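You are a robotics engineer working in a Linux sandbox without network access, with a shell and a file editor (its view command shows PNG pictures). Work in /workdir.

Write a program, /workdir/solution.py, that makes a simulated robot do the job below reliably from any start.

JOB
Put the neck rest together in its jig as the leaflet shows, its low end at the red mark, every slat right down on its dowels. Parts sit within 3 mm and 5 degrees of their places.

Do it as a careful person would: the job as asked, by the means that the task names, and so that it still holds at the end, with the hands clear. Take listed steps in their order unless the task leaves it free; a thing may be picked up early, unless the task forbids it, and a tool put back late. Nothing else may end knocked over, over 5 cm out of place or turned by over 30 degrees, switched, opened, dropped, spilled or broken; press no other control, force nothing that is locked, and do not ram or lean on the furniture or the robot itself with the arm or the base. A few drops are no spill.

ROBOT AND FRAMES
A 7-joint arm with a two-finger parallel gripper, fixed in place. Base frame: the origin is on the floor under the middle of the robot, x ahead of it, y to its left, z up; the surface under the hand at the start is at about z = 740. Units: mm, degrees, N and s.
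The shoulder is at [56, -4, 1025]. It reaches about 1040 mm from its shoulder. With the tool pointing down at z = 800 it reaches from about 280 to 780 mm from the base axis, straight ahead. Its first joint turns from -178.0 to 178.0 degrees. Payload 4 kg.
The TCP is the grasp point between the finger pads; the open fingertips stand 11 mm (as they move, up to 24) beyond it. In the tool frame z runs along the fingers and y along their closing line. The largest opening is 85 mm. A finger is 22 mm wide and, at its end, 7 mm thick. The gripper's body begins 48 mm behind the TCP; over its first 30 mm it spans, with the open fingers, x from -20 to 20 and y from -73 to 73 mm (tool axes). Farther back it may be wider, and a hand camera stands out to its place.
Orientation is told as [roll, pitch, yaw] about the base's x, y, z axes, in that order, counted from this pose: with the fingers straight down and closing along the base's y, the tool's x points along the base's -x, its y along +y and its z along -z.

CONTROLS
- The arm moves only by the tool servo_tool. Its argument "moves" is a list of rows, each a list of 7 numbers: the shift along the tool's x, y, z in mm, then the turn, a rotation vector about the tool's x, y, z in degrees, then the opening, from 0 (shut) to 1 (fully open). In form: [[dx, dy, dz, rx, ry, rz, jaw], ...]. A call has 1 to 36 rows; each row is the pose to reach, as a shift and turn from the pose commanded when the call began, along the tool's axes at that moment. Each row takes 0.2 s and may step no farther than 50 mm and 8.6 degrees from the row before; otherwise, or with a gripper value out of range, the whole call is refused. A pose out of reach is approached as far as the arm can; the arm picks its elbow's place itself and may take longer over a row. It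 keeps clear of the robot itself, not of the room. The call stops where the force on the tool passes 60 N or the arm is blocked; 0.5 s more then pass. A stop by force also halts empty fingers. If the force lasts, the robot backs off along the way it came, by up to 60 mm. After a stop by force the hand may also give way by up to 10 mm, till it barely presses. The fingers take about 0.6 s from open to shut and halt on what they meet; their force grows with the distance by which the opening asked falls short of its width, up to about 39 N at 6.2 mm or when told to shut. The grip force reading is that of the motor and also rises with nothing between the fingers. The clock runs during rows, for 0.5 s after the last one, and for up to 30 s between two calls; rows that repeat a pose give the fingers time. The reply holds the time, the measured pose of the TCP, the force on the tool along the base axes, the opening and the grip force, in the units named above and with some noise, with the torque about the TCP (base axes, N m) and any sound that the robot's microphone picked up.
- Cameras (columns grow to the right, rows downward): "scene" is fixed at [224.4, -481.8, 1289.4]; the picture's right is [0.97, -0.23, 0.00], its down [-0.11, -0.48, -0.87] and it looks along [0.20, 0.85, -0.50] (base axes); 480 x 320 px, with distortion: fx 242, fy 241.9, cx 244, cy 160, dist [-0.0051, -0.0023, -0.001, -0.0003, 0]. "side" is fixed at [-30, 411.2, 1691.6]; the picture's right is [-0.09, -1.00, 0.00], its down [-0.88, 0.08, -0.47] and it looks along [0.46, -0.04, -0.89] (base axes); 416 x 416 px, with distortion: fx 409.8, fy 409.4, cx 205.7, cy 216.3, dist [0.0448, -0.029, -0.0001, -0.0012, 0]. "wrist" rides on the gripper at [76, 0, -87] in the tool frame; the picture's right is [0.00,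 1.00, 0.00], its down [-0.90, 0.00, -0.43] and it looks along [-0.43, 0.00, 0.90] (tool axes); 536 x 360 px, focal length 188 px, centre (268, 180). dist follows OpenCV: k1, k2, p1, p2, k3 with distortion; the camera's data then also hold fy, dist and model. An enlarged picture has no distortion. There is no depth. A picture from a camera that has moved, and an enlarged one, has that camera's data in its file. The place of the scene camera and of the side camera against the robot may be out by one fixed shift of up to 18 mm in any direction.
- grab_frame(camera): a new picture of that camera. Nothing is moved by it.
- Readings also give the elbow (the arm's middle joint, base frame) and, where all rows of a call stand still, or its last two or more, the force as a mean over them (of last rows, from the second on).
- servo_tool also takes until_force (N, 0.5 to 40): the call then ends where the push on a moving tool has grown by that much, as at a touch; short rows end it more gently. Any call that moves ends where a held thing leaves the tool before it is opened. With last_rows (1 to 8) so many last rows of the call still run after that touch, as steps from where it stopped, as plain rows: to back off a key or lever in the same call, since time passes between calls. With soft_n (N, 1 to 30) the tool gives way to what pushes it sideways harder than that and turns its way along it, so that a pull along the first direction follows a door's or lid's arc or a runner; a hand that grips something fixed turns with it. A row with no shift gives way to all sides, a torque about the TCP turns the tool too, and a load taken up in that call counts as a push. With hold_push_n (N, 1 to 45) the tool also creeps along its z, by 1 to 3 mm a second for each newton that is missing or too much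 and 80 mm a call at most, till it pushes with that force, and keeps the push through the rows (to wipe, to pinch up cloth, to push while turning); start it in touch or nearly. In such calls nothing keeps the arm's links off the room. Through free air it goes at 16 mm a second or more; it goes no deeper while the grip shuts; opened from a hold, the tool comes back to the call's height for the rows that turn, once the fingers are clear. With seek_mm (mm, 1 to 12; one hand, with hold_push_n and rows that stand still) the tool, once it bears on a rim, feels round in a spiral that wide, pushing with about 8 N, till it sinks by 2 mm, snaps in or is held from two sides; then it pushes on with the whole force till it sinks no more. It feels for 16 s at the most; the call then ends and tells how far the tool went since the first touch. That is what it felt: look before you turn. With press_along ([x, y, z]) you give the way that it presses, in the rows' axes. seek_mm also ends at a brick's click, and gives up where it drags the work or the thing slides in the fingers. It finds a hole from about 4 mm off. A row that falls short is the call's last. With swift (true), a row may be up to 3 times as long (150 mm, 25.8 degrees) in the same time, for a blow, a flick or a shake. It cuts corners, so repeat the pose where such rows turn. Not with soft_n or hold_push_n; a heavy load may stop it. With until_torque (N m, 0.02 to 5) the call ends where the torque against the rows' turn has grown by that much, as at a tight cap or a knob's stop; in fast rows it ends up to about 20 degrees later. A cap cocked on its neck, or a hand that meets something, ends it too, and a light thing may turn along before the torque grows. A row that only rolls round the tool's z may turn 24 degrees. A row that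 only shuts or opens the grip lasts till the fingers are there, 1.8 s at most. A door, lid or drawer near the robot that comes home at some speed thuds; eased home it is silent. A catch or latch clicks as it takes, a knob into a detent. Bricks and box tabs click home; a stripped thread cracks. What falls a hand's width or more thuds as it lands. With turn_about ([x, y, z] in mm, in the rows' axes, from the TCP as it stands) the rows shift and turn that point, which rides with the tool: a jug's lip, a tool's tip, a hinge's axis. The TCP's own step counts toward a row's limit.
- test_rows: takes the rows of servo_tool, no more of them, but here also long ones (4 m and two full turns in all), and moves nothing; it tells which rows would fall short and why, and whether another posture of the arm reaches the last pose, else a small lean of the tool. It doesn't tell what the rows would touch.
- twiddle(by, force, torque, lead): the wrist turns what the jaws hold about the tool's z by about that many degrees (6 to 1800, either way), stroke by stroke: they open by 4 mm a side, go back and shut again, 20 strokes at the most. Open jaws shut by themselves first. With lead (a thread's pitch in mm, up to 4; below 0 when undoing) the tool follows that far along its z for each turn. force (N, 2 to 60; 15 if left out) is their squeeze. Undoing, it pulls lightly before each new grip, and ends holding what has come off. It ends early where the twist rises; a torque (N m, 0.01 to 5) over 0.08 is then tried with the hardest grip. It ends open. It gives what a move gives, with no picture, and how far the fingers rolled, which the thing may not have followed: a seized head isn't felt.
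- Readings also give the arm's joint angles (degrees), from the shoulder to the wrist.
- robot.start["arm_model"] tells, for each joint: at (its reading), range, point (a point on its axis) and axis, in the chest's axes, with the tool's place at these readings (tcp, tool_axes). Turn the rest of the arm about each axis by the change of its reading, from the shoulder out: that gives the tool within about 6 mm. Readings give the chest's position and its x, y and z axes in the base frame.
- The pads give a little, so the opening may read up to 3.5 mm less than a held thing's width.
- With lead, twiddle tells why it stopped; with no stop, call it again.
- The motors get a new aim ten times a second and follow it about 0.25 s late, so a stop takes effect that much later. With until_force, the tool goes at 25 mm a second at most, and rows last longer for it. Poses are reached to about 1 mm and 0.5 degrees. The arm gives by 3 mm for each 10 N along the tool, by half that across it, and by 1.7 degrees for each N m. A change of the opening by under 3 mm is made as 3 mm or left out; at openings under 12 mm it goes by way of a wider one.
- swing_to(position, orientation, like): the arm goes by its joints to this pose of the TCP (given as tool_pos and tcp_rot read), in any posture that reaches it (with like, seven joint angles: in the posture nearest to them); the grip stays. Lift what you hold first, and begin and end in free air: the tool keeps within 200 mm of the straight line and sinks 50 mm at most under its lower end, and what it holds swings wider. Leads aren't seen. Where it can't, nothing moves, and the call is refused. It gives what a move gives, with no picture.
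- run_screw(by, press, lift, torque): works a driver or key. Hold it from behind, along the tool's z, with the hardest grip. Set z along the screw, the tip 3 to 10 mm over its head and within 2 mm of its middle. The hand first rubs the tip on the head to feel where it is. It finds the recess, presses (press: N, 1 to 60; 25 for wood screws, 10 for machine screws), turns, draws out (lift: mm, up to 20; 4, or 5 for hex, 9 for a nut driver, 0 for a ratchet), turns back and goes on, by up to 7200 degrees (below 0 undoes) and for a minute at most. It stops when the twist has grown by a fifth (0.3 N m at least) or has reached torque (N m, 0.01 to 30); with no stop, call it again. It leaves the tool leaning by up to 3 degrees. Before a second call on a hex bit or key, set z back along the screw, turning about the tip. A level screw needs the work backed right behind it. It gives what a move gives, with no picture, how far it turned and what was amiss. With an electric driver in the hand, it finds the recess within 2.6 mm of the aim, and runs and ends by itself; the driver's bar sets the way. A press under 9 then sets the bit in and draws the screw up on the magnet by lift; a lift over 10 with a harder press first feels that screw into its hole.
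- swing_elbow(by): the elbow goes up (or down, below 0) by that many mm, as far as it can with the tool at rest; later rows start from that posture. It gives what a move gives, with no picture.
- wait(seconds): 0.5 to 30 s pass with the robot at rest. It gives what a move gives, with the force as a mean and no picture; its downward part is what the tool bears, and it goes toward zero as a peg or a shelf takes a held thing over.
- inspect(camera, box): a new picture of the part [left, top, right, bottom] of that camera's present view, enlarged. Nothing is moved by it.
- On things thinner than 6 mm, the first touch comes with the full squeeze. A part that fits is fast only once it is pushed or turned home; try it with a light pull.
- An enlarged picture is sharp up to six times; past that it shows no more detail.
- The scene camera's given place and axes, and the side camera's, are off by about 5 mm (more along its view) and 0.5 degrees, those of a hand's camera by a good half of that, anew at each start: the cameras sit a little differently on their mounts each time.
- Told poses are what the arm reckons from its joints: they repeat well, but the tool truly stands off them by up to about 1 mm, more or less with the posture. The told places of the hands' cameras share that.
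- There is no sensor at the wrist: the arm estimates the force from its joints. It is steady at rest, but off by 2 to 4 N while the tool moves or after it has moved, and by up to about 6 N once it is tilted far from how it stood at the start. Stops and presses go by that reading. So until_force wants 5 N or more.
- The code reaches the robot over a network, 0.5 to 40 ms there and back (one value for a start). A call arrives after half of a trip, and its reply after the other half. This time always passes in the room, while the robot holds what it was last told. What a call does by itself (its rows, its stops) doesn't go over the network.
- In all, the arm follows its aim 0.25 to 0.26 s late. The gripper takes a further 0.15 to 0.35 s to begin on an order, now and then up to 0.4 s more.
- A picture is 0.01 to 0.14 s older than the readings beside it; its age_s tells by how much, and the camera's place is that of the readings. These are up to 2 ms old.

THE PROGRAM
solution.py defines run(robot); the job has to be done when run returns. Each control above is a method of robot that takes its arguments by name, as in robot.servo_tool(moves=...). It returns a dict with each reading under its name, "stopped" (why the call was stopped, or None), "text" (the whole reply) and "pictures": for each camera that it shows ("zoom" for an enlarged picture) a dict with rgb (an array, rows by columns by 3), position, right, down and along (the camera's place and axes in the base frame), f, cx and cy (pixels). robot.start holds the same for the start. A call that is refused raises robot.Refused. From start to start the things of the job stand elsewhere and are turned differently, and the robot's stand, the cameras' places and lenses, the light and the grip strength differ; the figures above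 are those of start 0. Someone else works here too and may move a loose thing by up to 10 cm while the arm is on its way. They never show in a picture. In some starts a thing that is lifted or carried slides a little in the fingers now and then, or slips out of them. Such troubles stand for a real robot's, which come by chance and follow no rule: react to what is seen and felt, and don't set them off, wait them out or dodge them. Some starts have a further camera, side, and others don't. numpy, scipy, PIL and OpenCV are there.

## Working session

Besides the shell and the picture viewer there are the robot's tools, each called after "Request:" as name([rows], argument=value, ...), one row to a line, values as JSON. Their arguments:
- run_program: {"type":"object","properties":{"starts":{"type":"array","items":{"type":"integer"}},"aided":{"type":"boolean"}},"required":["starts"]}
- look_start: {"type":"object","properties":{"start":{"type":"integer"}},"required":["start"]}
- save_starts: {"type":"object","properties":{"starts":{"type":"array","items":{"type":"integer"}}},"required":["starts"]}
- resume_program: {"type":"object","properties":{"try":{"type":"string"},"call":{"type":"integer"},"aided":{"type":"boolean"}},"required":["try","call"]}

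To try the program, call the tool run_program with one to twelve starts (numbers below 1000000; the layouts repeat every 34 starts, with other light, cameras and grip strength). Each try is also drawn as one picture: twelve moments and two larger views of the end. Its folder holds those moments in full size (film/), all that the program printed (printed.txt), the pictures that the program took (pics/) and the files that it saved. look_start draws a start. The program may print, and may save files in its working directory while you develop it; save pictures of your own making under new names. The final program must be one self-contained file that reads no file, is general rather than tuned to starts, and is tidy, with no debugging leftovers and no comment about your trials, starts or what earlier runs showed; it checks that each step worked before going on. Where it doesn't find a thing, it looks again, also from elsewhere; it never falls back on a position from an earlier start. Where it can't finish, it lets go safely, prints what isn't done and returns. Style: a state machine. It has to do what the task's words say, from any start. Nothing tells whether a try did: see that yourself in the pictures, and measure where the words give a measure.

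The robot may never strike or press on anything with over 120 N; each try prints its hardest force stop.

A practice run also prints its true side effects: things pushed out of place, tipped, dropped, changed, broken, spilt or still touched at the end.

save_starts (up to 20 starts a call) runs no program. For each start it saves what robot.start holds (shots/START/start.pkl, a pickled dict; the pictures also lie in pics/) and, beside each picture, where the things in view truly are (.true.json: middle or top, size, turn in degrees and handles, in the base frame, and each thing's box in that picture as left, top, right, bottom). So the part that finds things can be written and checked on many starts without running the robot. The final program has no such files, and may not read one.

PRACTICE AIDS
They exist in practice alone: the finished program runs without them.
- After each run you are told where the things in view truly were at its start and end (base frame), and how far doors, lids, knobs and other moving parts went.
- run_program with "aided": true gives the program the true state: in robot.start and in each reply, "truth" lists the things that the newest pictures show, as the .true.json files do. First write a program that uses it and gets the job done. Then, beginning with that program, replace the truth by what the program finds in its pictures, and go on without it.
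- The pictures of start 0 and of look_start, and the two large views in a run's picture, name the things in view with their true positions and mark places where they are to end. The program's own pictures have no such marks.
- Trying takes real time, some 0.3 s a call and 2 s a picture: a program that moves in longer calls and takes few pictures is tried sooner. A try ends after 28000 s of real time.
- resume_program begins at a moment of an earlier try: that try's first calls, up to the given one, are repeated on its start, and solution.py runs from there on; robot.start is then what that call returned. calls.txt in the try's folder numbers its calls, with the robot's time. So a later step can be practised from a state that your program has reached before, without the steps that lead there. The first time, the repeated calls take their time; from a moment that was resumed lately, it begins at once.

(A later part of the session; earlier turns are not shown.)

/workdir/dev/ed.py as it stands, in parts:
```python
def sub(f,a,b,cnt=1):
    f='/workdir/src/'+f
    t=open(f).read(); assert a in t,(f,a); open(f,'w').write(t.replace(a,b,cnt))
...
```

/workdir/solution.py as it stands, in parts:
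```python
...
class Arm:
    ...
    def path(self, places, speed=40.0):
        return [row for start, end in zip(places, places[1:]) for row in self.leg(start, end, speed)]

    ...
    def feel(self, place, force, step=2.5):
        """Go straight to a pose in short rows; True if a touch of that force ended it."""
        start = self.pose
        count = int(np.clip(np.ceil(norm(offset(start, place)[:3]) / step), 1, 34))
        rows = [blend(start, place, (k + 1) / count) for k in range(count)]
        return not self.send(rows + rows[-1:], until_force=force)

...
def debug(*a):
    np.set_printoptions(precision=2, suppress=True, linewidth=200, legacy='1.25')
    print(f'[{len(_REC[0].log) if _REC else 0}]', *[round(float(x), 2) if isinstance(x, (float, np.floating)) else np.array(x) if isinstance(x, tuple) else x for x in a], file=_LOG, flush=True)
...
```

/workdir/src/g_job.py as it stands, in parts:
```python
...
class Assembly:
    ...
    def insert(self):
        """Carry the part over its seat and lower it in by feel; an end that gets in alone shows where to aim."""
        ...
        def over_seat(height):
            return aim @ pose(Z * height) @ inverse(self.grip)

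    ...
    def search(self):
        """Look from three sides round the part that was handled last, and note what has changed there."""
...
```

```bash
cd /workdir && cat src/e_arm.py src/f_plan.py
```

```text
# ----------------------------------------------------------------------------- the arm

UPPER_ARM, FOREARM = 420.8, 314.4
WRIST_REACH = (285.0, 729.0)         # how near and how far the wrist's centre may be from the shoulder
JIGGLE = ((0, 0, 1), (0, 0, -1), (0, 0, 2), (0, 0, -2), (0, 2, 0), (0, -2, 0), (2, 0, 0), (-2, 0, 0), (0, 0, 0))


class Trouble(Exception):
    """A step did not go as planned."""


class FellShort(Trouble):
    """The arm could not get to a pose, though it touched nothing."""


class Arm:
    """Motions and pictures; every move is planned from the measured pose."""

    def __init__(self, robot):
        self.robot = robot
        self.reading = robot.start
        self.jaw = robot.start["gripper_width"]
        self.mount = np.eye(4)
        joints = robot.start["arm_model"]["point"]
        self.shoulder = np.array(robot.start["chest position"]) + (*joints[0][:2], joints[1][2])

    @property
    def pose(self):
        turned = Rotation.from_euler("xyz", self.reading["tcp_rot"], degrees=True).as_matrix()
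        return pose(self.reading["tool_pos"], turned @ TOOL_DOWN)

    @property
    def opening(self):
        return self.reading["gripper_width"]

    def azimuth(self, place):
        return bearing(place[:3, 3] - self.shoulder)

    def twist(self, place):
        """How far the camera's side is turned from pointing straight away from the robot."""
        return wrap(bearing(place[:3, 0]) - self.azimuth(place))

    def posture(self, place):
        """With the elbow up: the upper arm's forward lean, and the wrist's bend inward and sideways."""
        wrist = apply(place, -WRIST_LENGTH * Z) - self.shoulder
        span, side = norm(wrist), unit(np.cross(Z, wrist))
        spread = np.arccos(min((UPPER_ARM ** 2 + span ** 2 - FOREARM ** 2) / (2 * UPPER_ARM * span), 1))
        upper = turn(-side * np.degrees(spread)) @ unit(wrist)
        fore = unit(wrist - UPPER_ARM * upper)
        return (np.degrees(np.arctan2(upper @ np.cross(side, Z), upper[2])),
                np.degrees(np.arctan2(place[:3, 2] @ np.cross(side, fore), place[:3, 2] @ fore)),
                np.degrees(np.arcsin(place[:3, 2] @ side)))

    def span(self, place):
        return norm(apply(place, -WRIST_LENGTH * Z) - self.shoulder)

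    def reaches(self, place, spare=0.0):
        if not WRIST_REACH[0] < self.span(place) < WRIST_REACH[1] - spare or abs(self.twist(place)) > 140:
            return False
        lean, inward, sideways = self.posture(place)
        return lean > 12 and -0.4 * abs(sideways) < inward < 105

    def bend(self, place):
        return norm(self.posture(place)[1:])

    def strain(self, place):
        """A cost for poses that turn the last joint far, or nearly stretch the wrist or the arm straight."""
        return abs(self.twist(place)) / 60 + max(22 - self.bend(place), 0) / 4 + max(self.span(place) - 700, 0) / 5

    def at_ease(self, place):
        """Whether a pose is in reach with the joints well away from where they could flip over."""
        return self.reaches(place) and self.bend(place) > 12 and self.span(place) > 330

    def send(self, poses, **options):
        """Run through poses, given as if the tool stood just where it was told to; True if not stopped."""
        start, jaw = self.pose, float(np.clip(self.jaw / MAX_OPENING, 0, 1))
        self.reading = self.robot.servo_tool(moves=[[*offset(start, p).tolist(), jaw] for p in poses], **options)
        if "left the tool" in (self.reading["stopped"] or ""):
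            raise Trouble("the part slipped out of the fingers")
        return self.reading["stopped"] is None

    def leg(self, start, end, speed, twist=None):
        """Eased rows from one pose straight to another, turning the way that the wrist can."""
        swing = wrap(self.azimuth(end) - self.azimuth(start))
        yaw = swing + self.twist(end) - (self.twist(start) if twist is None else twist)
        rest = turn_vector(start[:3, :3].T @ turn(-Z * yaw) @ end[:3, :3])
        shift = end[:3, 3] - start[:3, 3]
        count = int(np.ceil(1.3 * max(norm(shift) / speed, (abs(yaw) + norm(rest)) / 7.0, 0.5)))
        shares = np.arange(1, count + 1) / count
        return [pose(start[:3, 3] + share * shift, turn(Z * yaw * share) @ start[:3, :3] @ turn(rest * share))
                for share in 0.45 * shares + 0.55 * shares ** 2 * (3 - 2 * shares)]

    def path(self, places, speed=40.0):
        return [row for start, end in zip(places, places[1:]) for row in self.leg(start, end, speed)]

    def follow(self, rows):
        """Run rows through free air, in as few calls as they allow."""
        while rows:
            start, count = self.pose, 1
            while count < min(len(rows), 34) and norm(turn_vector(inverse(start) @ rows[count])) < 100:
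                count += 1
            batch, rows = rows[:count], rows[count:]
            if not self.send(batch + batch[-1:] * (0 if rows else 2)) and "force" in self.reading["stopped"]:
                raise Trouble("the hand ran into something")
            miss = offset(batch[-1], self.pose)
            if norm(miss[:3]) > 10 or norm(miss[3:]) > 3:
                raise FellShort("a move fell short")
            rows = rows and self.leg(self.pose, batch[-1], 40.0) + rows

    def move(self, *places, speed=40.0):
        self.follow(self.path([self.pose, *places], speed))

    def back_off(self, shift):
        """Shift the tool, as far as the arm can."""
        self.send(self.leg(self.pose, shifted(self.pose, shift), 15.0))

    def settle(self, place):
        """Go to a pose nearby, and trim it till it is about as exact as the arm gets."""
        for _ in range(4):
            miss = offset(place, self.pose)
            if norm(miss[:3]) + 1.5 * norm(miss[3:]) < 1.2:
                return
            self.move(place, speed=20)

    def feel(self, place, force, step=2.5):
        """Go straight to a pose in short rows; True if a touch of that force ended it."""
        start = self.pose
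        count = int(np.clip(np.ceil(norm(offset(start, place)[:3]) / step), 1, 34))
        rows = [blend(start, place, (k + 1) / count) for k in range(count)]
        return not self.send(rows + rows[-1:], until_force=force)

    def tip_height(self, surface):
        """The height of the shut fingertips over a surface (the xy plane of a pose)."""
        return apply(inverse(surface) @ self.pose, lattice((-11, 11), (0,), (fingertip_depth(0),)))[:, 2].min()

    def probe(self, surface, force):
        """Lower the shut fingertips onto a surface; a touch that comes early is tried once more."""
        for _ in range(2):
            self.feel(shifted(self.pose, -surface[:3, 2] * (self.tip_height(surface) + 14)), force)
            if self.tip_height(surface) < 6:
                break

    def bear_down(self, held, rows, **options):
        self.send(rows, hold_push_n=10, press_along=(-held[:3, 2] @ self.pose[:3, :3]).tolist(), **options)

    def seek(self, held):
        """Press a held part down lightly while the tool feels round for the place where it sinks in."""
        self.bear_down(held, [self.pose] * 6, seek_mm=5)

    def jiggle(self, held):
        """Press a held part down lightly while it makes small moves in its own axes."""
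        places = [held @ level_pose(x, y, 0, yaw) @ inverse(held) @ self.pose for x, y, yaw in JIGGLE]
        self.bear_down(held, [place for place in places for _ in range(2)])

    def set_jaw(self, opening):
        self.jaw = opening
        self.send([self.pose] * 4)

    def unwind(self):
        """Turn the camera to the far side of the hand, towards the middle of the last joint's range."""
        start = self.pose
        last = self.reading["joint angles"][6]
        twist = last + wrap(self.twist(start) - last)
        self.follow(self.leg(start, pose(start[:3, 3], hand_axes(self.azimuth(start), 0)), 40.0, twist))

    def raise_elbow(self, beyond=0.0):
        """Bring the elbow back up over the hand if it has swung out by more than an angle."""
        angles = self.reading["joint angles"]
        if abs(angles[2]) > beyond and abs(angles[5]) > 15 and self.posture(self.pose)[0] > 10:
            self.reading = self.robot.swing_elbow(by=200)
            debug("elbow", angles, self.reading["joint angles"])

    @property
    def contorted(self):
        angles = self.reading["joint angles"]
        return angles[1] < 0 or abs(angles[2]) > 80 or abs(angles[4]) > 100 or angles[5] < 0 or abs(angles[6]) > 165

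    def straighten(self, spot):
        """Rise, then swing the joints to the plain posture, with the hand upright at a spot in free air."""
        for aside in (0, 0, -45, 45, -45, 45, -90, 90, 0, 0):
            if self.pose[2, 3] < spot[2] - 80:
                outward = 30 if self.span(self.pose) < 550 else -30
                self.back_off(turn(Z * (self.azimuth(self.pose) + aside)) @ (outward, 0, 45))
        azimuth = self.azimuth(pose(spot))
        self.reading = self.robot.swing_to(position=spot.tolist(), orientation=[0.0, 0.0, wrap(azimuth + 180)],
                                           like=[azimuth, 20, 0, 90, 0, 70, 0])
        debug("straightened", self.reading["joint angles"], self.reading["stopped"])

    def look(self, points=None, margin=15.0):
        """A picture from the hand, enlarged as far as it still holds those of the points above the fingers."""
        if points is not None:
            whole = self.robot.start["pictures"]["wrist"]
            size = np.array(whole["rgb"].shape[1::-1])
            local = apply(inverse(self.pose @ CAMERA_IN_TOOL), points)
            depth = np.maximum(local[:, 2:], 20)
            low = np.clip(((local[:, :2] - margin) / depth * whole["f"]).min(0) + size / 2, 0, size)
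            high = np.clip(((local[:, :2] + margin) / depth * whole["f"]).max(0) + size / 2, 0, size * (1, 0.6))
            half = size / 2 * max(((high - low) / size).max(), 1 / 6)
            if half[0] < 0.45 * size[0]:
                middle = np.clip((low + high) / 2, half, size - half)
                box = [int(v) for v in (*(middle - half), *(middle + half))]
                return View(self.robot.inspect(camera="wrist", box=box)["pictures"]["zoom"], self.mount, self.opening)
        return View(self.robot.grab_frame(camera="wrist")["pictures"]["wrist"], self.mount, self.opening)

    def viewpoint(self, target, yaw, lean, distance):
        """A pose in reach, near the one asked for, that shows a target well above the fingers."""
        sight, side = turn(-Y * 8) @ Z, turn(Z * bearing(target - self.shoulder)) @ Y
        options = []
        for pull, nearer in product(range(-32, 50, 4), range(0, 40, 8)):
            axes = turn(-side * pull) @ hand_axes(yaw, lean)
            place = pose(target - axes @ (sight * distance * (1 - nearer / 100) + CAMERA_IN_TOOL[:3, 3]), axes)
            if self.reaches(place, spare=25) and self.span(place) > 380 and place[2, 3] > target[2] + 120:
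                options.append((abs(pull) + nearer + 2 * max(21 - self.posture(place)[0], 0), place))
        if not options:
            raise FellShort("no viewpoint is in reach")
        return min(options, key=lambda option: option[0])[1]
# ----------------------------------------------------------------------------- ways to hold a part

LEAN = 18.0        # the hand's usual lean, which gives its camera a good view of a held part
DETOUR = 15.0      # the cost of each time that a part has to be put down and taken anew


@dataclass(eq=False)
class Grasp:
    hand: np.ndarray       # the tool's pose in the part's frame
    span: float            # of the wood between the open fingers
    width: float           # and the least that it may be between the shut ones
    taken_at: float        # the part's roll when it is taken
    left_at: float         # and when it is put down
    cost: float
    direct: bool = False   # whether the part can go straight into the jig, held like this
    opening: float = 0.0


def face_grasps(shape, taken_at, left_at, xs, depths, detours, leans=(LEAN, 10, 2, 25, 32, 40, 48)):
    """Grasps across a part, from over whatever is up at a given roll: a long face, or else an edge."""
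    cos, sin = abs(roll(taken_at)[1, 1:3])
    for x, depth, yaw, lean in product(xs, depths, (0, 180), leans):
        section = np.array([shape.thickness, shape.top(x + 11 * sin)])
        span, height, axes = round(section @ (cos, sin), 1), section @ (sin, cos), hand_axes(yaw, lean)
        tip = Z * (height / 2 - depth + 11 * np.sin(np.radians(lean)))
        hand = pose((x, 0, section[1] / 2)) @ roll(-taken_at) @ pose(tip - axes[:, 2] * fingertip_depth(span), axes)
        direct = not detours and abs(x - xs[0]) < 40
        cost = abs(lean - LEAN) / 5 + abs(x - xs[0]) / 8 + (depths[0] - depth) / 3 + DETOUR * max(detours, not direct)
        yield Grasp(hand, span, section.min() if taken_at % 90 else span, taken_at, left_at, cost, direct)


def handle_grasps(shape, handles, width, slants, clearance):
    """Grasps by a horn or dowel of a part that lies on its side; a quarter turn then stands it up."""
    for handle, side, slant, yaw in product(handles, (-1, 1), slants, (-90, 90)):
        axes = turn(-X * side * slant) @ hand_axes(yaw, 0)
        across, up = 1.8 + 11 * np.cos(np.radians(slant)), clearance + 11 * np.sin(np.radians(slant))
        tip = np.array([0, side * (across - shape.thickness / 2), up])
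        hand = handle @ pose(tip - axes[:, 2] * fingertip_depth(width), axes)
        if apply(hand, hand_points(width))[:, 2].min() > 12:
            yield Grasp(hand, width, width, 90 * side, 0, DETOUR + abs(slant - slants[0]) / 5)


def list_grasps(shape):
    """All ways to take a part, the best first. One that is the wrong way up is left tilted, to tip over."""
    xs = shape.grip_x + np.array([0, -12, 12, -35, 35, -60, 60, -80, 80] + [-120, 120] * (shape is SLAT))
    depths = {STRETCHER: (20, 16, 12), CHEEK: (37, 31, 25), SLAT: (13, 9.5, 6.5)}[shape]
    grasps = list(face_grasps(shape, 0, 0, xs, depths, 0))
    for side in (-1, 1):
        if shape is SLAT:
            grasps += face_grasps(shape, 90 * side, 50 * side, xs[:5], (14,), 1)
        else:
            grasps += face_grasps(shape, 90 * side, 90 * side, (14, -22, -59) if shape is CHEEK else xs[:7], (14, 9), 2)
            grasps += face_grasps(shape, 180, 140 * side, xs[:5], (14,), 3)
        for angle in (65, 45, 25) * (shape is not CHEEK):
            left_at = min(angle, 50) if shape is SLAT else angle
            grasps += face_grasps(shape, angle * side, left_at * side, xs[[0, 3, 4]], (22, 17, 12), 2, (LEAN, 2, 35))
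    if shape is STRETCHER:
        grasps += handle_grasps(shape, [pose((x, 0, 14)) for x in (-117.75, 117.75)], 14.5, (55, 65, 45, 72), 3.5)
    if shape is CHEEK:
        grasps += handle_grasps(shape, DOWELS[4:2:-1], 2 * DOWEL_RADIUS, (68, 60), 3.0)
    return sorted(grasps, key=lambda grasp: grasp.cost)


GRASPS = {shape: list_grasps(shape) for shape in (STRETCHER, CHEEK, SLAT)}

# ----------------------------------------------------------------------------- the bench and what is on it

STEPS = ([("stretcher", level_pose(x, 0, 0, 90)) for x in (SLOT_X, -SLOT_X)]
         + [("cheek", level_pose(0, y, 0, 0)) for y in (-NOTCH_Y, NOTCH_Y)]
         + [(colour, dowel @ level_pose(0, 0, 0, 90)) for colour, dowel in zip(SLAT_COLOURS, DOWELS)])
HALF_TURN = level_pose(0, 0, 0, 180)
PARKING = {"stretcher": [level_pose(-66, y, 0, yaw) for y in (-15, 15) for yaw in (0, 180)],
           "cheek": [level_pose(0, y, STRETCHER.height, yaw) @ pose(-27 * X) for y in (0, 40) for yaw in (0, 180)]}


class Skyline:
    """A map of how high things stand on the bench, each of them grown by a margin."""

    CELL, CELLS = 5.0, 480

    def __init__(self, things, bench):
        heights = np.full((self.CELLS, self.CELLS), bench, np.float32)
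        points = np.vstack([thing.points for thing in things])
        np.maximum.at(heights, self.cells(points), points[:, 2])
        self.heights = cv2.dilate(heights, cv2.getStructuringElement(cv2.MORPH_ELLIPSE, (9, 9)))

    def cells(self, points):
        cells = np.clip(np.round(points[..., :2] / self.CELL + self.CELLS / 2), 0, self.CELLS - 1).astype(int)
        return cells[..., 0], cells[..., 1]

    def gap(self, points):
        """The least height of a set of points over what is under them."""
        return (points[..., 2] - self.heights[self.cells(points)]).min(-1)

    def lift(self, rows, points):
        """Rows raised, in one smooth hump, till these points of the tool pass over everything."""
        heights = np.array([row[2, 3] + max(12 - self.gap(apply(row, points)), 0) for row in rows])
        apart = abs(np.subtract.outer(*[np.arange(len(rows))] * 2))
        heights = (heights - 20 * np.maximum(apart - 1, 0)).max(1)
        heights = np.minimum(np.maximum.accumulate(heights), np.maximum.accumulate(heights[::-1])[::-1])
        return [shifted(row, Z * (height - row[2, 3])) for row, height in zip(rows, heights)]


class Bench:
    """What is known of the jig and the parts, and the plans that follow from it."""

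    def __init__(self, arm, jig):
        self.arm, self.jig = arm, jig
        self.level, self.facing = jig[2, 3] - PLATE[2], bearing(jig[:3, 0])
        self.loose, self.placed = [], [None] * len(STEPS)

    @property
    def step(self):
        return self.placed.index(None)

    @property
    def missing(self):
        """The kinds of the parts whose whereabouts are unknown."""
        kinds = [kind for (kind, _), part in zip(STEPS, self.placed) if part is None]
        for part in self.loose:
            kinds.remove(part.kind)
        return kinds

    @property
    def uncovered(self):
        """The parts that carry no other."""
        layers = [[part for part in self.placed[a:b] if part] for a, b in ((4, None), (2, 4), (0, 2))]
        return self.loose + next(filter(None, layers), [])

    def things(self, but=None):
        return [Part("jig", self.jig)] + [part for part in self.loose + self.placed if part and part is not but]

    def forget(self, part):
        self.loose = [other for other in self.loose if other is not part]
        self.placed = [None if other is part else other for other in self.placed]

    def stands(self, part):
        return part.pose[2, 2] > 0.999 and abs(part.pose[2, 3] - self.level) < 1

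    def room(self, points, things):
        """The least distance from some points to these things; far below 0 if they meet bench or leaflet."""
        if points[:, 2].min() < self.level + 0.8 or at_leaflet(self.jig, points).any():
            return -99.0
        return min(thing.distance(points).min() for thing in things)

    def seats(self):
        """The poses that put the next part in its place, going by the parts that carry it."""
        kind, place = STEPS[self.step]
        if kind == "cheek":
            far, near = (max((apply(part.pose, X * x) for x in (-NOTCH_Y, NOTCH_Y)),
                             key=lambda p: place[1, 3] * apply(inverse(self.jig), p)[1]) for part in self.placed[:2])
            return [level_pose(*((far + near) / 2)[:2], self.jig[2, 3], bearing(far - near))]
        seat = self.jig @ place
        if kind != "stretcher":
            right, left = (cheek.pose @ DOWELS[self.step - 4] for cheek in self.placed[2:4])
            along = unit(left[:3, 3] - right[:3, 3])
            across = unit(np.cross(left[:3, 2] + right[:3, 2], along))
            seat = pose((left[:3, 3] + right[:3, 3]) / 2, np.column_stack([along, across, np.cross(along, across)]))
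        return [seat, seat @ HALF_TURN]

    def seat_for(self, hand):
        """The seat that suits the arm best with the hand so placed on the part; None if none is in reach."""
        seats = [seat for seat in self.seats() if all(self.arm.reaches(seat @ pose(Z * z) @ hand) for z in (0, 32))]
        return min(seats, key=lambda seat: self.arm.strain(seat @ hand), default=None)

    def seated(self, part):
        """Whether a part seems to lie in the next seat."""
        return any(norm(apply(seat, part.shape.points) - part.points).max() < 5 for seat in self.seats())

    def in_the_way(self, part):
        """Whether a part lies in the next seat or just over it."""
        points = apply(self.seats()[0], SHAPES[STEPS[self.step][0]].points)
        return min(part.distance(points + Z * rise).min() for rise in (0, 15, 30)) < 2

    def plan_grasp(self, part, things, shunned=()):
        """The best way to take a part that the arm's reach and the things round it allow; or None."""
        best, due = None, part.kind == STEPS[self.step][0]
        for grasp in GRASPS[part.shape]:
            if best and grasp.cost > best.cost:
                break
            tool, level = part.pose @ grasp.hand, (part.pose @ roll(-grasp.taken_at))[2, 2]
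            if level < 0.6 or not (self.arm.reaches(tool) and self.arm.reaches(shifted(tool, 50 * Z))):
                continue
            seat = self.seat_for(grasp.hand) if grasp.direct and due else None
            cost = grasp.cost + self.arm.strain(tool) + 10 * (1 - level) + 4 * sum(h is grasp.hand for h in shunned)
            cost += DETOUR * (grasp.direct and due) if seat is None else self.arm.strain(seat @ grasp.hand)
            if best and cost > best.cost or self.room(apply(tool, hand_points(grasp.span)), things) == -99:
                continue
            for margin in (5.0, 4.0, 3.0, 2.0):
                points = apply(tool, hand_points(grasp.span + 2 * margin))
                points = np.vstack([points + way_out(tool) * rise for rise in (0, 15, 40)])
                room = min(self.room(points, things), part.distance(points).min() + 3)
                if room > margin - 0.5:
                    break
            cost += 5 - margin + 4 * max(1.5 - room, 0)
            if room > -2 and (best is None or cost < best.cost):
                best = replace(grasp, cost=cost, direct=seat is not None, opening=grasp.span + 2 * margin)
        return best

    def slide_out(self, part, lift):
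        """The shift along its length that a part needs before it can be lifted past what overhangs it."""
        things, along = self.things(but=part), unit(part.pose[:3, 0] * (1, 1, 0))

        def room(shifts):
            return min(thing.distance(part.points + shift).min() for thing in things for shift in shifts)

        def cost(slide):
            sideways = room(np.linspace(3 * Z, slide + 3 * Z, 6))
            upward = room([slide + lift + Z * rise for rise in range(0, 90, 8)])
            return norm(slide) / 50 + max(-2 - sideways, 0) * slide.any() + max(-2 - upward, 0) * 2

        return min((along * length for length in (0, -20, 20, -40, 40, -70, 70)), key=cost)

    def hemmed_in(self):
        """A slat so near the jig that the cheeks would keep the hand from it, with a grasp for now; or None."""
        cheeks = [Part(kind, self.jig @ place) for kind, place in STEPS if kind == "cheek"]
        for part in self.loose:
            if part.shape is SLAT and abs(apply(inverse(self.jig), part.middle)[1]) < 210:
                now, later = (self.plan_grasp(part, self.things(but=part) + more) for more in ([], cheeks))
                if now and (later is None or later.cost > now.cost + 4):
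                    return part, now
        return None

    def spots(self, part, angle, things):
        """Poses in which a part would rest, rolled by an angle: on the jig if it is due, and on the bare bench."""
        skyline, spots = Skyline(things, self.level), []
        shifts = apply(self.jig, lattice(range(-150, 106, 15), range(-555, 556, 15), (0,))) * (1, 1, 0)
        shifts = shifts[abs(norm((shifts - self.arm.shoulder)[:, :2]) - 550) < 220]
        for yaw in range(0, 360, 30):
            place = resting(part.shape, np.zeros(3), self.facing + yaw, angle, self.level)
            points = shifts[:, None] + apply(place, part.shape.points)
            x, y, _ = np.moveaxis(apply(inverse(self.jig), points), -1, 0)
            on_bench = (x > -170) & (abs(y) < 620) & ~at_leaflet(self.jig, points)
            spots += [shifted(place, shift) for shift in shifts[on_bench.all(1) & (skyline.gap(points) > -0.5)]]
        if angle == 0 and part.kind == STEPS[self.step][0]:
            spots += [self.jig @ place for place in PARKING.get(part.kind, ())
                      if self.room(apply(self.jig @ place, part.shape.points + Z), things) > 0]
        return sorted(spots, key=lambda s: norm(s[:3, 3] - part.pose[:3, 3]) + 2 * norm(s[:3, 3] - self.jig[:3, 3]))

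    def free_spot(self, part, grasp):
        """Where to put a held part down: in easy reach, and best so that it is easy to take again; or None."""
        things, rated = self.things(but=part), []
        if part.kind != STEPS[self.step][0]:
            things += [Part(kind, self.jig @ place) for kind, place in STEPS]
        for spot in self.spots(part, grasp.left_at, things):
            tool = spot @ grasp.hand
            if not (self.arm.at_ease(tool) and self.arm.at_ease(shifted(tool, 60 * Z))):
                continue
            room = self.room(apply(tool, hand_points(grasp.span + 8)), things)
            if room > 4:
                then = self.plan_grasp(Part(part.kind, spot), things)
                rated.append(((then.cost if then else 99) + 2 * self.arm.strain(tool) + max(10 - room, 0) / 2
                              + norm(spot[:3, 3] - self.jig[:3, 3]) / 100, spot))
                if len(rated) > 25 and min(r[0] for r in rated) < grasp.cost or len(rated) > 100:
                    break
        return min(rated, key=lambda r: r[0])[1] if rated else None

    def route(self, goal, points, part, speed):
        """Rows for the lowest clear way to a pose, for these points of the hand and the part in it, if any."""
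        arm, start, skyline = self.arm, self.arm.pose, Skyline(self.things(but=part), self.level)

        def stop_near(place, inward):
            """A stop nearer to the robot or farther from it, with the hand leaning no more than usual."""
            if inward is None:
                return []
            upright = pose(place[:3, 3], hand_axes(bearing(place[:3, 0]), 0))
            share = LEAN / max(norm(offset(upright, place)), LEAN)
            return [shifted(blend(upright, place, share), turn(Z * arm.azimuth(place)) @ X * -inward)]

        ways = []
        for first, last in product((None, 0, 70, -70, 150), repeat=2):
            stops = [start, *stop_near(start, first), *stop_near(goal, last), goal]
            rows = skyline.lift([start] + arm.path(stops, speed), points)
            faults = sum(2 * at_leaflet(self.jig, apply(row, points)).any() + 3 * (arm.span(row) > WRIST_REACH[1])
                         + (not arm.at_ease(row)) for row in rows)
            ways.append((faults + len(rows) / 5, rows))
            if len(ways) == 1 and not faults:
                break
        rows = min(ways, key=lambda way: way[0])[1]
        if len(ways) > 1: debug("route", ways[0][0] - len(ways[0][1]) / 5, min(w[0] for w in ways) - len(rows) / 5, len(ways[0][1]), len(rows))
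        return arm.leg(start, rows[0], speed) + rows + arm.leg(rows[-1], goal, speed)
```

```bash
cd /workdir && cat src/g_job.py; cat dev/debug.py dev/footer.py
```

```text
# ----------------------------------------------------------------------------- the job

BENCH_LEVEL = 740.0                   # roughly, till the jig has been touched
CALIBRATION_VIEWS = ((0, 35, 270), (-85, 20, 300), (-70, -5, 290), (0, -10, 290), (70, -5, 290), (85, 20, 300),
                     (0, 10, 230))    # yaw, lean and distance
SURVEY = [[(40, 430), (40, 270)], [(40, -270), (40, -430)], [(140, 500), (140, 350)], [(140, -350), (140, -500)],
          [(-40, 560), (-40, 200)], [(-40, -200), (-40, -560)], [(0, -90), (0, 90)]]   # pairs of spots by the jig
# Heights over a seat: to hover, to begin feeling, to go down to, and under which both ends count as in.
INSERTION = {STRETCHER: (30, 17, -2, 4), CHEEK: (46, 34, -2, 4), SLAT: (30, 21, 7.5, 11.5)}
SAG = {STRETCHER: 12, CHEEK: 42, SLAT: 6}   # how far a part can slide down between the fingers, less the usual gap
SEEN = 0.15                           # the least agreement of a picture with a part's pose
MAX_SETBACKS = 16                     # troubles and detours in one step


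class Assembly:
    """The state machine: each state is a method that returns the next one."""

    def __init__(self, robot):
        self.arm, self.bench = Arm(robot), None
        self.part = self.grasp = self.seat = None    # what is being handled, how, and where it is to go
        self.grip = None                             # the part's pose in the tool's frame, while it is held
        self.tried, self.presses, self.setbacks = [], 0, 0
        self.failed = None                           # the state that met the last trouble

    # -- the hand and what it holds

    @property
    def held(self):
        return self.arm.pose @ self.grip

    @property
    def holding(self):
        return self.grip is not None and self.arm.opening > self.grasp.width - 5

    @property
    def others(self):
        return self.bench.things(but=self.part)

    def travel(self, goal, spare=0):
        """Go to a pose; a held part is carried so high that it would fall clear of the fingers if it slipped."""
        arm, points, part, speed = self.arm, hand_points(round(self.arm.opening)), None, 40.0
        if self.grip is not None:
            held, sag = apply(self.held, self.part.shape.points), SAG[self.part.shape] + spare
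            points = np.vstack([points, apply(inverse(arm.pose), np.vstack([held, held - sag * Z]))])
            part, speed = self.part, 20.0 if self.part.shape is CHEEK else 25.0
        arm.raise_elbow(beyond=35)
        for _ in range(3):
            try:
                return arm.follow(self.bench.route(goal, points, part, speed))
            except FellShort:
                debug("fell short", arm.reading["text"].replace("\n", " | "))
                if part is None:
                    self.straighten()
                arm.raise_elbow()
        raise FellShort("the arm cannot get there")

    def straighten(self):
        self.arm.straighten(apply(self.bench.jig, (-40, 0, 310)))

    def view_from(self, target, yaw, lean, distance, points):
        if self.arm.contorted:
            self.straighten()
        self.travel(self.arm.viewpoint(target, yaw, lean, distance))
        return self.arm.look(points)

    def clear_of_part(self, tool):
        """The first pose on the way out from a grasp at which the fingers could shut over the part."""
        for rise in range(20, 90, 3):
            place = shifted(tool, way_out(tool) * rise)
            if self.part.distance(apply(place, hand_points(0))).min() > 10:
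                break
        return place

    def check_grip(self):
        """See whether the part has slid in the fingers; False if the picture doesn't show how it lies there."""
        if not self.holding:
            raise Trouble("the part is no longer in the fingers")
        shape, view = self.part.shape, self.arm.look(apply(self.held, self.part.shape.points))
        before, anyhow = view.tool @ self.grip, (6, 0.3, 3, 0.3, 4, 0.4)
        sunk, quality = refit(shape, before, [view], (0, 0, 3, 0, 0, 0), [-Z * z for z in (0, 4, 8, 12)])
        free, better = refit(shape, sunk, [view], anyhow, [X * x for x in (0, -8, 8)])
        if better < 1.5 * SEEN:
            free, better = refit(shape, before, [view], anyhow, lattice(range(-24, 25, 8), (0,), range(-15, 1, 5)))
        place, seen = free if better > quality + 0.1 else sunk, max(quality, better) > SEEN
        debug("in hand", offset(before, sunk)[:3], quality, offset(before, free), better, self.arm.opening)
        if seen and norm(apply(place, shape.points) - apply(before, shape.points)).max() > 1.5:
            self.grip = inverse(view.tool) @ place
        debug_held(self)
        return seen

    def check_ends(self):
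        """See how the part has tipped in the fingers; returns how far its ends are off its seat, the lower first."""
        if not self.holding:
            raise Trouble("the part is no longer in the fingers")
        shape, view = self.part.shape, self.arm.look(apply(self.held, self.part.shape.points))
        pads, before = pose(Z * (fingertip_depth(self.arm.opening) - 7)), view.tool @ self.grip

        def tipped(angle):
            return pads @ pose(rotation=turn(self.grip[:3, 1] * angle)) @ inverse(pads) @ self.grip

        fits = {angle: refit(shape, view.tool @ tipped(angle), [view], (0.3, 0.3, 0.3, 0.3, 1, 0.4))
                for angle in range(-6, 7, 2)}
        place, quality = fits[max(fits, key=lambda angle: fits[angle][1] - abs(angle) / 100)]
        if quality > SEEN:
            self.grip = tipped(offset(before, place)[4])
        ends = lattice((-NOTCH_Y, NOTCH_Y), (0,), (0,))
        low, high = sorted(apply(inverse(self.seat) @ self.held, ends) - ends, key=lambda end: end[2])
        debug("ends", low, high, offset(before, place)[4], quality)
        return low, high + Z * min(low[2], 0)

    def level_out(self):
        """Raise the held part's lower end, which frees it if it is wedged on a dowel or in a notch."""
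        pitch = np.clip(np.degrees(np.arcsin(self.held[2, 0])), -6, 6)
        if abs(pitch) > 1:
            place = shifted(self.held @ pose(rotation=turn(Y * pitch)), Z * 120 * np.radians(abs(pitch)))
            self.arm.move(place @ inverse(self.grip), speed=4)

    def lower(self):
        """Lower the held part straight down till it rests; a touch well above the bench has to come twice."""
        def gap():
            return apply(self.held, self.part.shape.points)[:, 2].min() - self.bench.level

        force, touched_at = 7, np.inf
        for _ in range(8):
            touched = self.arm.feel(shifted(self.arm.pose, -Z * np.clip(gap() + 2, 1, 80)), force)
            if gap() < 4 or touched and gap() > touched_at - 3:
                break
            if touched:
                force, touched_at = 10, gap()

    def let_go(self, slack):
        self.grip = None
        self.arm.set_jaw(self.arm.opening + slack)
        self.arm.move(self.clear_of_part(self.arm.pose), speed=15)

    # -- finding things

    def rediscover(self, views, kind, near, guess=None):
        """Look in these views for a part that may lie any way round a spot, or else close to a guessed pose."""
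        bench, known = self.bench, self.bench.things()
        found = find_parts(views, [kind], bench.level, known) + [find_astray(views, kind, near, bench.level, known)]
        if guess is not None:
            found.append(confirm(views, kind, guess, bench.level, known))
        found = [part for part in found if part and possible(part, bench.level, known) > 0.7]
        debug("rediscover", kind, [(p.middle, round(roll_of(p.pose)), round(evidence(p, views, known), 2)) for p in found])
        if found:
            bench.loose.append(max(found, key=lambda part: evidence(part, views, known) + 0.05 * bench.stands(part)))

    def still_there(self, part, views, least):
        """False if the views show that a part has left its pose; a loose part's pose is brought up to date."""
        others = self.bench.things(but=part)
        face = apply(part.pose, face_points(part.shape))
        clear = [view for view in views if in_sight(view, face, others).mean() > 0.7]
        if len(clear) < 2:
            return True
        place = self.in_place(part, views, others, least)
        if place is None:
            return sum(self.in_place(part, [view], others, 1.6 * least) is not None for view in clear) >= 2
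        if self.bench.stands(part):
            part.pose = place
        return True

    def review(self, views, parts):
        """See which of these parts have moved, and seek them; the one that was handled last is sought anyway."""
        bench = self.bench
        gone = [part for part in parts if part is self.part or not self.still_there(part, views, SEEN)]
        steps = [bench.placed.index(part) if part in bench.placed else None for part in gone]
        for part in gone:
            bench.forget(part)
        for part in gone:
            self.rediscover(views, part.kind, part.middle, part.pose)
        for part, step in zip(gone, steps):
            if part is self.part or part.kind not in bench.missing or overlap(part, bench.things()) > 0.2:
                continue
            if self.still_there(part, views, 0.6 * SEEN):
                debug("restored", part.kind, step)
                if step is None:
                    bench.loose.append(part)
                else:
                    bench.placed[step] = part

    def in_place(self, part, views, others, least=SEEN):
        """The exact pose of a part that should not have moved; None if the views don't show it there."""
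        place, quality = refit(part.shape, part.pose, views, (3, 3, 0, 0, 0, 2), others=others)
        debug("in place", part.kind, offset(part.pose, place), quality)
        return place if quality > least and norm(apply(place, part.shape.points) - part.points).max() < 5 else None

    # -- states

    def locate_jig(self):
        """Find the jig, calibrate the hand's camera on it, and touch it for its height."""
        arm, level = self.arm, BENCH_LEVEL + PLATE[2]
        arm.unwind()
        views = [View(picture, opening=MAX_OPENING if name == "wrist" else None)
                 for name, picture in arm.robot.start["pictures"].items()]
        sightings = sorted(filter(None, (find_jig(view, level) for view in views)), key=lambda found: -found[1])
        spots = [(place[:3, 3], bearing(place[:3, 0]), 330) for place, _ in sightings]
        spots += [(turn(Z * yaw) @ (600, 0, level), yaw, 450) for yaw in (0, -35, 35, -70, 70)]
        for spot, yaw, distance in spots:
            arm.move(arm.viewpoint(spot, yaw, 15, distance))
            views = [arm.look()]
            sighting = find_jig(views[0], level)
            if sighting:
                break
        else:
            raise Trouble("the jig is nowhere in sight")
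        jig = fit(JIG, sighting[0], views, (20, 20, 0, 0, 0, 8), (20, 14, 10, 6, 4))
        for yaw, lean, distance in CALIBRATION_VIEWS:
            arm.move(arm.viewpoint(jig[:3, 3], bearing(jig[:3, 0]) + yaw, lean, distance))
            views.append(arm.look(apply(jig, JIG.points)))
        jig, arm.mount = calibrate(views, jig, 50)
        debug("jig0", jig[:3, 3], bearing(jig[:3, 0]), offset(np.eye(4), arm.mount), agreement(JIG, jig, views), arm.reading["joint angles"])
        if min(agreement(JIG, jig, views)) < 0.3:
            raise Trouble("the pictures of the jig do not agree")
        arm.jaw = 0
        arm.move(jig @ pose(45 * Z, hand_axes(0, LEAN)))
        arm.probe(jig, 8)
        jig = shifted(jig, Z * arm.tip_height(jig))
        arm.move(shifted(arm.pose, 30 * Z), speed=20)
        jig, arm.mount = calibrate(views, jig, 0.1)
        self.bench, arm.jaw = Bench(arm, jig), 40
        debug("jig", jig[:3, 3], self.bench.facing, offset(np.eye(4), arm.mount), agreement(JIG, jig, views))
        return self.survey

    def survey(self):
        """Look along the bench till every part is accounted for."""
        bench = self.bench
        for spots in SURVEY:
            if not bench.missing:
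                break
            views = [self.view_from(apply(bench.jig, (x, y, 0)), bench.facing, 15, 500,
                                    apply(bench.jig, lattice((x - 220, x + 230), (y - 240, y + 240), (0, 60))))
                     for x, y in spots]
            bench.loose += [part for part in find_parts(views, bench.missing, bench.level, bench.things())
                            if not at_leaflet(bench.jig, part.middle - 20 * bench.jig[:3, 0])]
            for kind in set(bench.missing) if self.setbacks else ():
                self.rediscover(views, kind, apply(bench.jig, (*np.mean(spots, 0), 0)))
        debug("survey", [(p.kind, apply(inverse(bench.jig), p.pose[:3, 3]).round().tolist()) for p in bench.loose], bench.missing)
        if self.part and self.part not in bench.things() and self.part.kind in bench.missing and self.setbacks < 3:
            raise Trouble("the part that went astray has not been found yet")
        return self.choose

    def choose(self):
        """Pick the part for the next step, and the way to take it; one that does not stand well comes first."""
        arm, bench = self.arm, self.bench
        self.part = None
        if arm.contorted:
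            self.straighten()
        if None not in bench.placed:
            return self.check_all
        kind = STEPS[bench.step][0]
        parts = [part for part in bench.loose if bench.in_the_way(part)]
        parts = parts or [part for part in bench.loose if part.kind == kind]
        for part in parts:
            if part.kind == kind and bench.seated(part) and self.presses < 2:
                self.part, self.grasp = part, GRASPS[part.shape][0]
                return self.revisit
        plans = [(part, bench.plan_grasp(part, bench.things(but=part), self.tried)) for part in parts]
        plans = [(part, grasp) for part, grasp in plans if grasp]
        if not plans:
            raise Trouble(f"a {parts[0].kind} part cannot be taken" if parts else f"no {kind} part is to be seen")
        self.part, self.grasp = min(plans, key=lambda plan: plan[1].cost + 99 * bench.stands(plan[0])
                                    + min(norm(plan[0].middle - bench.jig[:3, 3]), 260) / 8)
        if kind == "cheek" and bench.stands(self.part) and self.setbacks < 4:
            self.part, self.grasp = bench.hemmed_in() or (self.part, self.grasp)
        self.tried.append(self.grasp.hand)
        debug("== step", bench.step, kind, self.part.pose[:3, 3], "roll", roll_of(self.part.pose), "hand", self.grasp.hand[:3, 3], self.grasp.hand[:3, 2], self.grasp.opening, self.grasp.cost, self.grasp.direct, self.grasp.taken_at, self.grasp.left_at)
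        return self.approach

    def approach(self):
        """Come over the part in two stages, with a fresh look at it after each."""
        arm, bench, part, hand = self.arm, self.bench, self.part, self.grasp.hand
        arm.jaw = self.grasp.opening
        backs = [part.pose @ hand @ pose(-Z * back) for back in range(130, 0, -10)]
        goal = next(filter(arm.reaches, backs), backs[-1])
        for slides in ((0, -8, 8, -16, 16), (0,)):
            self.travel(goal)
            views = [arm.look(part.points)]
            place, quality = refit(part.shape, part.pose, views, ON_A_LEVEL, [X * x for x in slides], self.others)
            debug("approach", offset(part.pose, place), quality, arm.reading["joint angles"])
            if quality < SEEN and (bench.stands(part) and self.grasp.direct
                                   or agreement(part.shape, place, views, self.others)[0] < 0.4):
                raise Trouble("the part is no longer where it was seen")
            part.pose = place
            goal = self.clear_of_part(place @ hand)
        arm.settle(goal)
        return self.take

    def take(self):
        arm, part, grasp = self.arm, self.part, self.grasp
        tool = part.pose @ grasp.hand
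        if arm.feel(tool, 9, 4.0):
            raise Trouble("a finger came down on something")
        debug("down", offset(tool, arm.pose), arm.opening)
        arm.set_jaw(0)
        debug("shut", arm.opening, arm.reading["grasp_force"], offset(tool, arm.pose))
        if not grasp.width - 5 < arm.opening < grasp.span + 3:
            raise Trouble("the fingers did not shut on the part")
        view = arm.look(part.points)
        place, quality = refit(part.shape, part.pose, [view], (3, 3, 0, 0, 0, 2), others=self.others)
        debug("taken", offset(part.pose, place), quality)
        if grasp.direct and quality < 0.7 * SEEN:
            raise Trouble("the part does not lie in the fingers as planned")
        self.grip, self.presses = inverse(view.tool) @ (place if quality > SEEN else part.pose), 0
        debug_held(self)
        if self.bench.in_the_way(part):
            self.level_out()
        lift = way_out(arm.pose) * 16
        slide = self.bench.slide_out(part, lift)
        debug("slide", slide)
        if slide.any():
            arm.move(shifted(arm.pose, slide + 2 * Z), speed=8)
        arm.move(shifted(arm.pose, lift), speed=12)
        self.seat = self.bench.seat_for(grasp.hand) if grasp.direct else None
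        return self.carry_aside if self.seat is None else self.insert

    def insert(self):
        """Carry the part over its seat and lower it in by feel; an end that gets in alone shows where to aim."""
        arm, aim = self.arm, self.seat
        hover, entry, end, inside = INSERTION[self.part.shape]

        def over_seat(height):
            return aim @ pose(Z * height) @ inverse(self.grip)

        self.travel(over_seat(hover))
        if not self.check_grip() and self.setbacks < 2:
            raise Trouble("the part is not seen where the fingers should hold it")
        for _ in range(4):
            arm.settle(over_seat(entry))
            touched = arm.feel(over_seat(end), 10)
            debug("insert", touched, offset(self.seat, self.held), arm.reading["contact_force"], arm.reading["joint angles"])
            (low, high), before = self.check_ends(), np.inf
            while inside < high[2] < before - 5:
                arm.seek(self.held)
                debug("jiggled", offset(self.seat, self.held), arm.reading["contact_force"], arm.reading["stopped"])
                before, (low, high) = high[2], self.check_ends()
            if high[2] < inside:
                self.part.pose = self.seat
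                self.let_go(4 if self.part.shape is SLAT else 8)
                return self.press
            aim = self.seat @ pose(np.clip(low, -2.5, 2.5) * (1, 1, 0) * (high[2] > low[2] + 5))
            self.level_out()
            arm.move(over_seat(hover), speed=12)
            self.check_ends()
        raise Trouble("the part does not go into its place")

    def revisit(self):
        """Go back to a part that lies in its seat already."""
        self.part.pose = self.seat = self.bench.seat_for(self.grasp.hand)
        if self.seat is None:
            raise Trouble("the seat is out of reach")
        self.travel(self.clear_of_part(self.seat @ self.grasp.hand))
        return self.press

    def press(self):
        """Push a stretcher or slat home with the shut fingers, which also tells whether it is right down."""
        arm, shape = self.arm, self.part.shape
        self.presses += 1
        if shape is not CHEEK:
            top = self.seat @ pose(Z * shape.height)
            arm.set_jaw(0)
            arm.probe(top, 15)
            debug("pressed", arm.tip_height(top))
            if arm.tip_height(top) > 2:
                arm.jiggle(top)
                debug("pressed again", arm.tip_height(top))
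            height = arm.tip_height(top)
            arm.move(shifted(arm.pose, top[:3, 2] * 16), speed=12)
            if abs(height) > 2.5:
                raise Trouble("the part is not right down in its place")
        return self.verify

    def verify(self):
        """See that the part sits in its place, and note just where, for the parts that go on it."""
        arm, bench, part = self.arm, self.bench, self.part
        arm.jaw = 40
        view = self.view_from(part.middle, bearing(arm.pose[:3, 0]), 15, 300, part.points)
        place = self.in_place(part, [view], self.others)
        if place is None:
            raise Trouble("the part is not seen in its place")
        part.pose = place
        bench.loose.remove(part)
        bench.placed[bench.step] = part
        self.tried, self.presses, self.setbacks = [], 0, 0
        return self.choose

    def carry_aside(self):
        """Take the held part to a free spot, from where it can be taken again in a better way."""
        self.part.pose = self.held
        spot = self.bench.free_spot(self.part, self.grasp)
        if spot is None:
            raise Trouble("there is no free spot for the part")
        debug("put down at", apply(inverse(self.bench.jig), spot[:3, 3]), bearing(spot[:3, 0]) - self.bench.facing, roll_of(spot))
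        self.travel(shifted(spot @ inverse(self.grip), 25 * Z), spare=20)
        self.check_grip()
        self.tried = []
        return self.put_down

    def put_down(self):
        self.lower()
        debug("set", self.arm.reading["joint angles"])
        debug_held(self)
        self.part.pose, self.setbacks = self.held, self.setbacks + 1
        self.let_go(6)
        self.arm.back_off(self.arm.pose[:3, 2] * -30)
        return self.search

    def search(self):
        """Look from three sides round the part that was handled last, and note what has changed there."""
        bench = self.bench
        spot = (self.part.middle if self.part else bench.jig[:3, 3]) * (1, 1, 0) + Z * (bench.level + 20)
        self.arm.jaw = 40
        aside = 12 * (self.setbacks % 3 - 1)
        views = []
        for yaw, lean in ((-55, 28), (0, 12), (55, 28), (-25, 20), (25, 20)):
            if len(views) < 3:
                with suppress(FellShort):
                    views.append(self.view_from(spot, self.arm.azimuth(pose(spot)) + aside + yaw, lean, 400,
                                                spot + lattice((-190, 190), (-190, 190), (0, 60))))
        if len(views) < 2:
            raise Trouble("too few viewpoints are in reach")
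        self.review(views, sorted(bench.uncovered, key=lambda part: (part is not self.part, norm(part.middle - spot))))
        return self.survey

    def check_all(self):
        """With the hand well clear, see that every slat is still in its place."""
        bench = self.bench
        self.part, points = None, np.vstack([part.points for part in bench.placed])
        views = [self.view_from(points.mean(0), bench.facing + yaw, 20, 360, points) for yaw in (-50, 50)]
        self.review(views, bench.uncovered)
        if None in bench.placed:
            raise Trouble("a slat has left its place")
        return None

    def recover(self):
        """Get the hand free after a trouble, then look anew."""
        arm = self.arm
        if self.bench is None:
            return self.locate_jig
        if self.holding:
            return self.put_down if self.failed == self.carry_aside else self.carry_aside
        if self.grip is not None:
            self.part.pose, self.grip = self.held, None
        if arm.jaw < arm.opening:
            arm.set_jaw(arm.opening + 8)
        arm.back_off(way_out(arm.pose) * 40)
        return self.search

    def give_up(self):
        """Lower a held part till it rests, let go, rise, and tell what is left to do."""
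        arm, placed = self.arm, self.bench.placed if self.bench else [None] * len(STEPS)
        print("Not done:", ", ".join(f"part {k + 1} ({STEPS[k][0]})" for k, part in enumerate(placed) if not part))
        if self.holding:
            self.lower()
            arm.set_jaw(arm.opening + 10)
        arm.move(shifted(arm.pose, Z * np.clip(BENCH_LEVEL + 250 - arm.pose[2, 3], 0, 150)), speed=20)
        return None

    def run(self):
        state = self.locate_jig
        while state:
            last_try = self.setbacks > MAX_SETBACKS
            try:
                state = self.give_up() if last_try else state()
            except (Trouble, self.arm.robot.Refused) as trouble:
                print(f"In state '{state.__name__}': {trouble}")
                debug("TROUBLE", state.__name__, trouble, self.arm.reading["text"].replace("\n", " | "))
                self.failed, self.setbacks = state, self.setbacks + 1
                state = None if last_try else self.recover


def run(robot):
    Assembly(robot).run()

def debug(*a):
    np.set_printoptions(precision=2, suppress=True, linewidth=200, legacy='1.25')
    print(f'[{len(_REC[0].log) if _REC else 0}]', *[round(float(x), 2) if isinstance(x, (float, np.floating)) else np.array(x) if isinstance(x, tuple) else x for x in a], file=_LOG, flush=True)
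_REC = []
import sys as _sys
_LOG = open('debug.txt', 'w') if __name__ != 'core' else _sys.stdout


def debug_held(job):
    held = job.held
    if not _REC: return
    debug("HELD", job.part.kind, apply(held, Z * job.part.shape.height / 2), bearing(held[:3, 0]), np.degrees(np.arccos(min(held[2, 2], 1))))
    for n, kw, r in _REC[0].log[::-1][:1]:
        for t in r.get("truth", {}).get("things", []) if isinstance(r.get("truth"), dict) else r.get("truth", []):
            d = np.array(t.get("centre", (0, 0, 0))) - apply(held, Z * job.part.shape.height / 2)
            if norm(d) < 28:
                debug("   truth", t["name"], "in part", d @ held[:3, :3], "in tool", d @ job.arm.pose[:3, :3], t["yaw"], t["tilt"])


# ---- development recorder (not part of the program)
import pickle as _pickle, time as _time, traceback as _tb
class _Rec:
    def __init__(s, robot):
        s._r = robot; s.start = robot.start; s.Refused = robot.Refused; s.log = [('start', {}, robot.start)]
    def __getattr__(s, name):
        f = getattr(s._r, name)
        def call(**kw):
            r = f(**kw); s.log.append((name, kw, r)); return r
        return call
_run = run
def run(robot):
    rec = _Rec(robot); _REC.append(rec)
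    try:
        _run(rec)
    finally:
        import cv2 as _cv
        out = []
        for n, kw, r in rec.log:
            r = dict(r); r['pictures'] = {k: {**p, 'rgb': _cv.imencode('.png', p['rgb'])[1]} for k, p in r.get('pictures', {}).items()}
            out.append((n, kw, r))
        _pickle.dump(out, open('rec.pkl', 'wb'))

_fa = find_astray
def find_astray(views, kind, near, bench, known):
    r = _fa(views, kind, near, bench, known)
    log = _REC[0].log
    ids = [i for i, (n, kw, x) in enumerate(log) if n in ('inspect', 'grab_frame')][-len(views):]
    _pickle.dump((ids, kind, near, bench, [(p.kind, p.pose) for p in known], r and r.pose), open(f'astray_{len(log)}_{kind}.pkl', 'wb'))
    return r
```

```bash
cd /workdir && cat dev/ed.py && cat > /tmp/e1.py <<'E'
import sys; sys.path.insert(0,'dev')
from ed import *
sub('g_job.py','''            touched = arm.feel(over_seat(end), 10)
            debug("insert", touched, offset''','''            arm.feel(over_seat(end), 10)
            debug("insert", arm.reading["stopped"] is not None, offset''')
E
python3 /tmp/e1.py
cat > mkfinal.sh <<'E'
#!/bin/bash
cd /workdir
python3 - <<'P'
import glob,re
t='\n\n\n'.join(open(f).read().strip('\n') for f in sorted(glob.glob('src/[a-z]_*.py')))+'\n'
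lines=[l for l in t.split('\n') if not re.search(r'\bdebug(_held)?\(',l)]
t='\n'.join(lines)
open('solution.py','w').write(t)
compile(t,'solution.py','exec')
print(len(lines),'lines; longest',max(map(len,lines)))
for i,l in enumerate(lines):
    if len(l)>120: print(i+1,len(l))
P
python3 -m pyflakes solution.py 2>&1 | head
E
chmod +x mkfinal.sh && ./mkfinal.sh; grep -n "debug" solution.py
```

```text
def sub(f,a,b,cnt=1):
    f='/workdir/src/'+f
    t=open(f).read(); assert a in t,(f,a); open(f,'w').write(t.replace(a,b,cnt))
def between(f,a,b,new):
    f='/workdir/src/'+f
    t=open(f).read(); i=t.index(a); j=t.index(b,i); open(f,'w').write(t[:i]+new+t[j:])
1734 lines; longest 120
python3.13: No module named pyflakes
```

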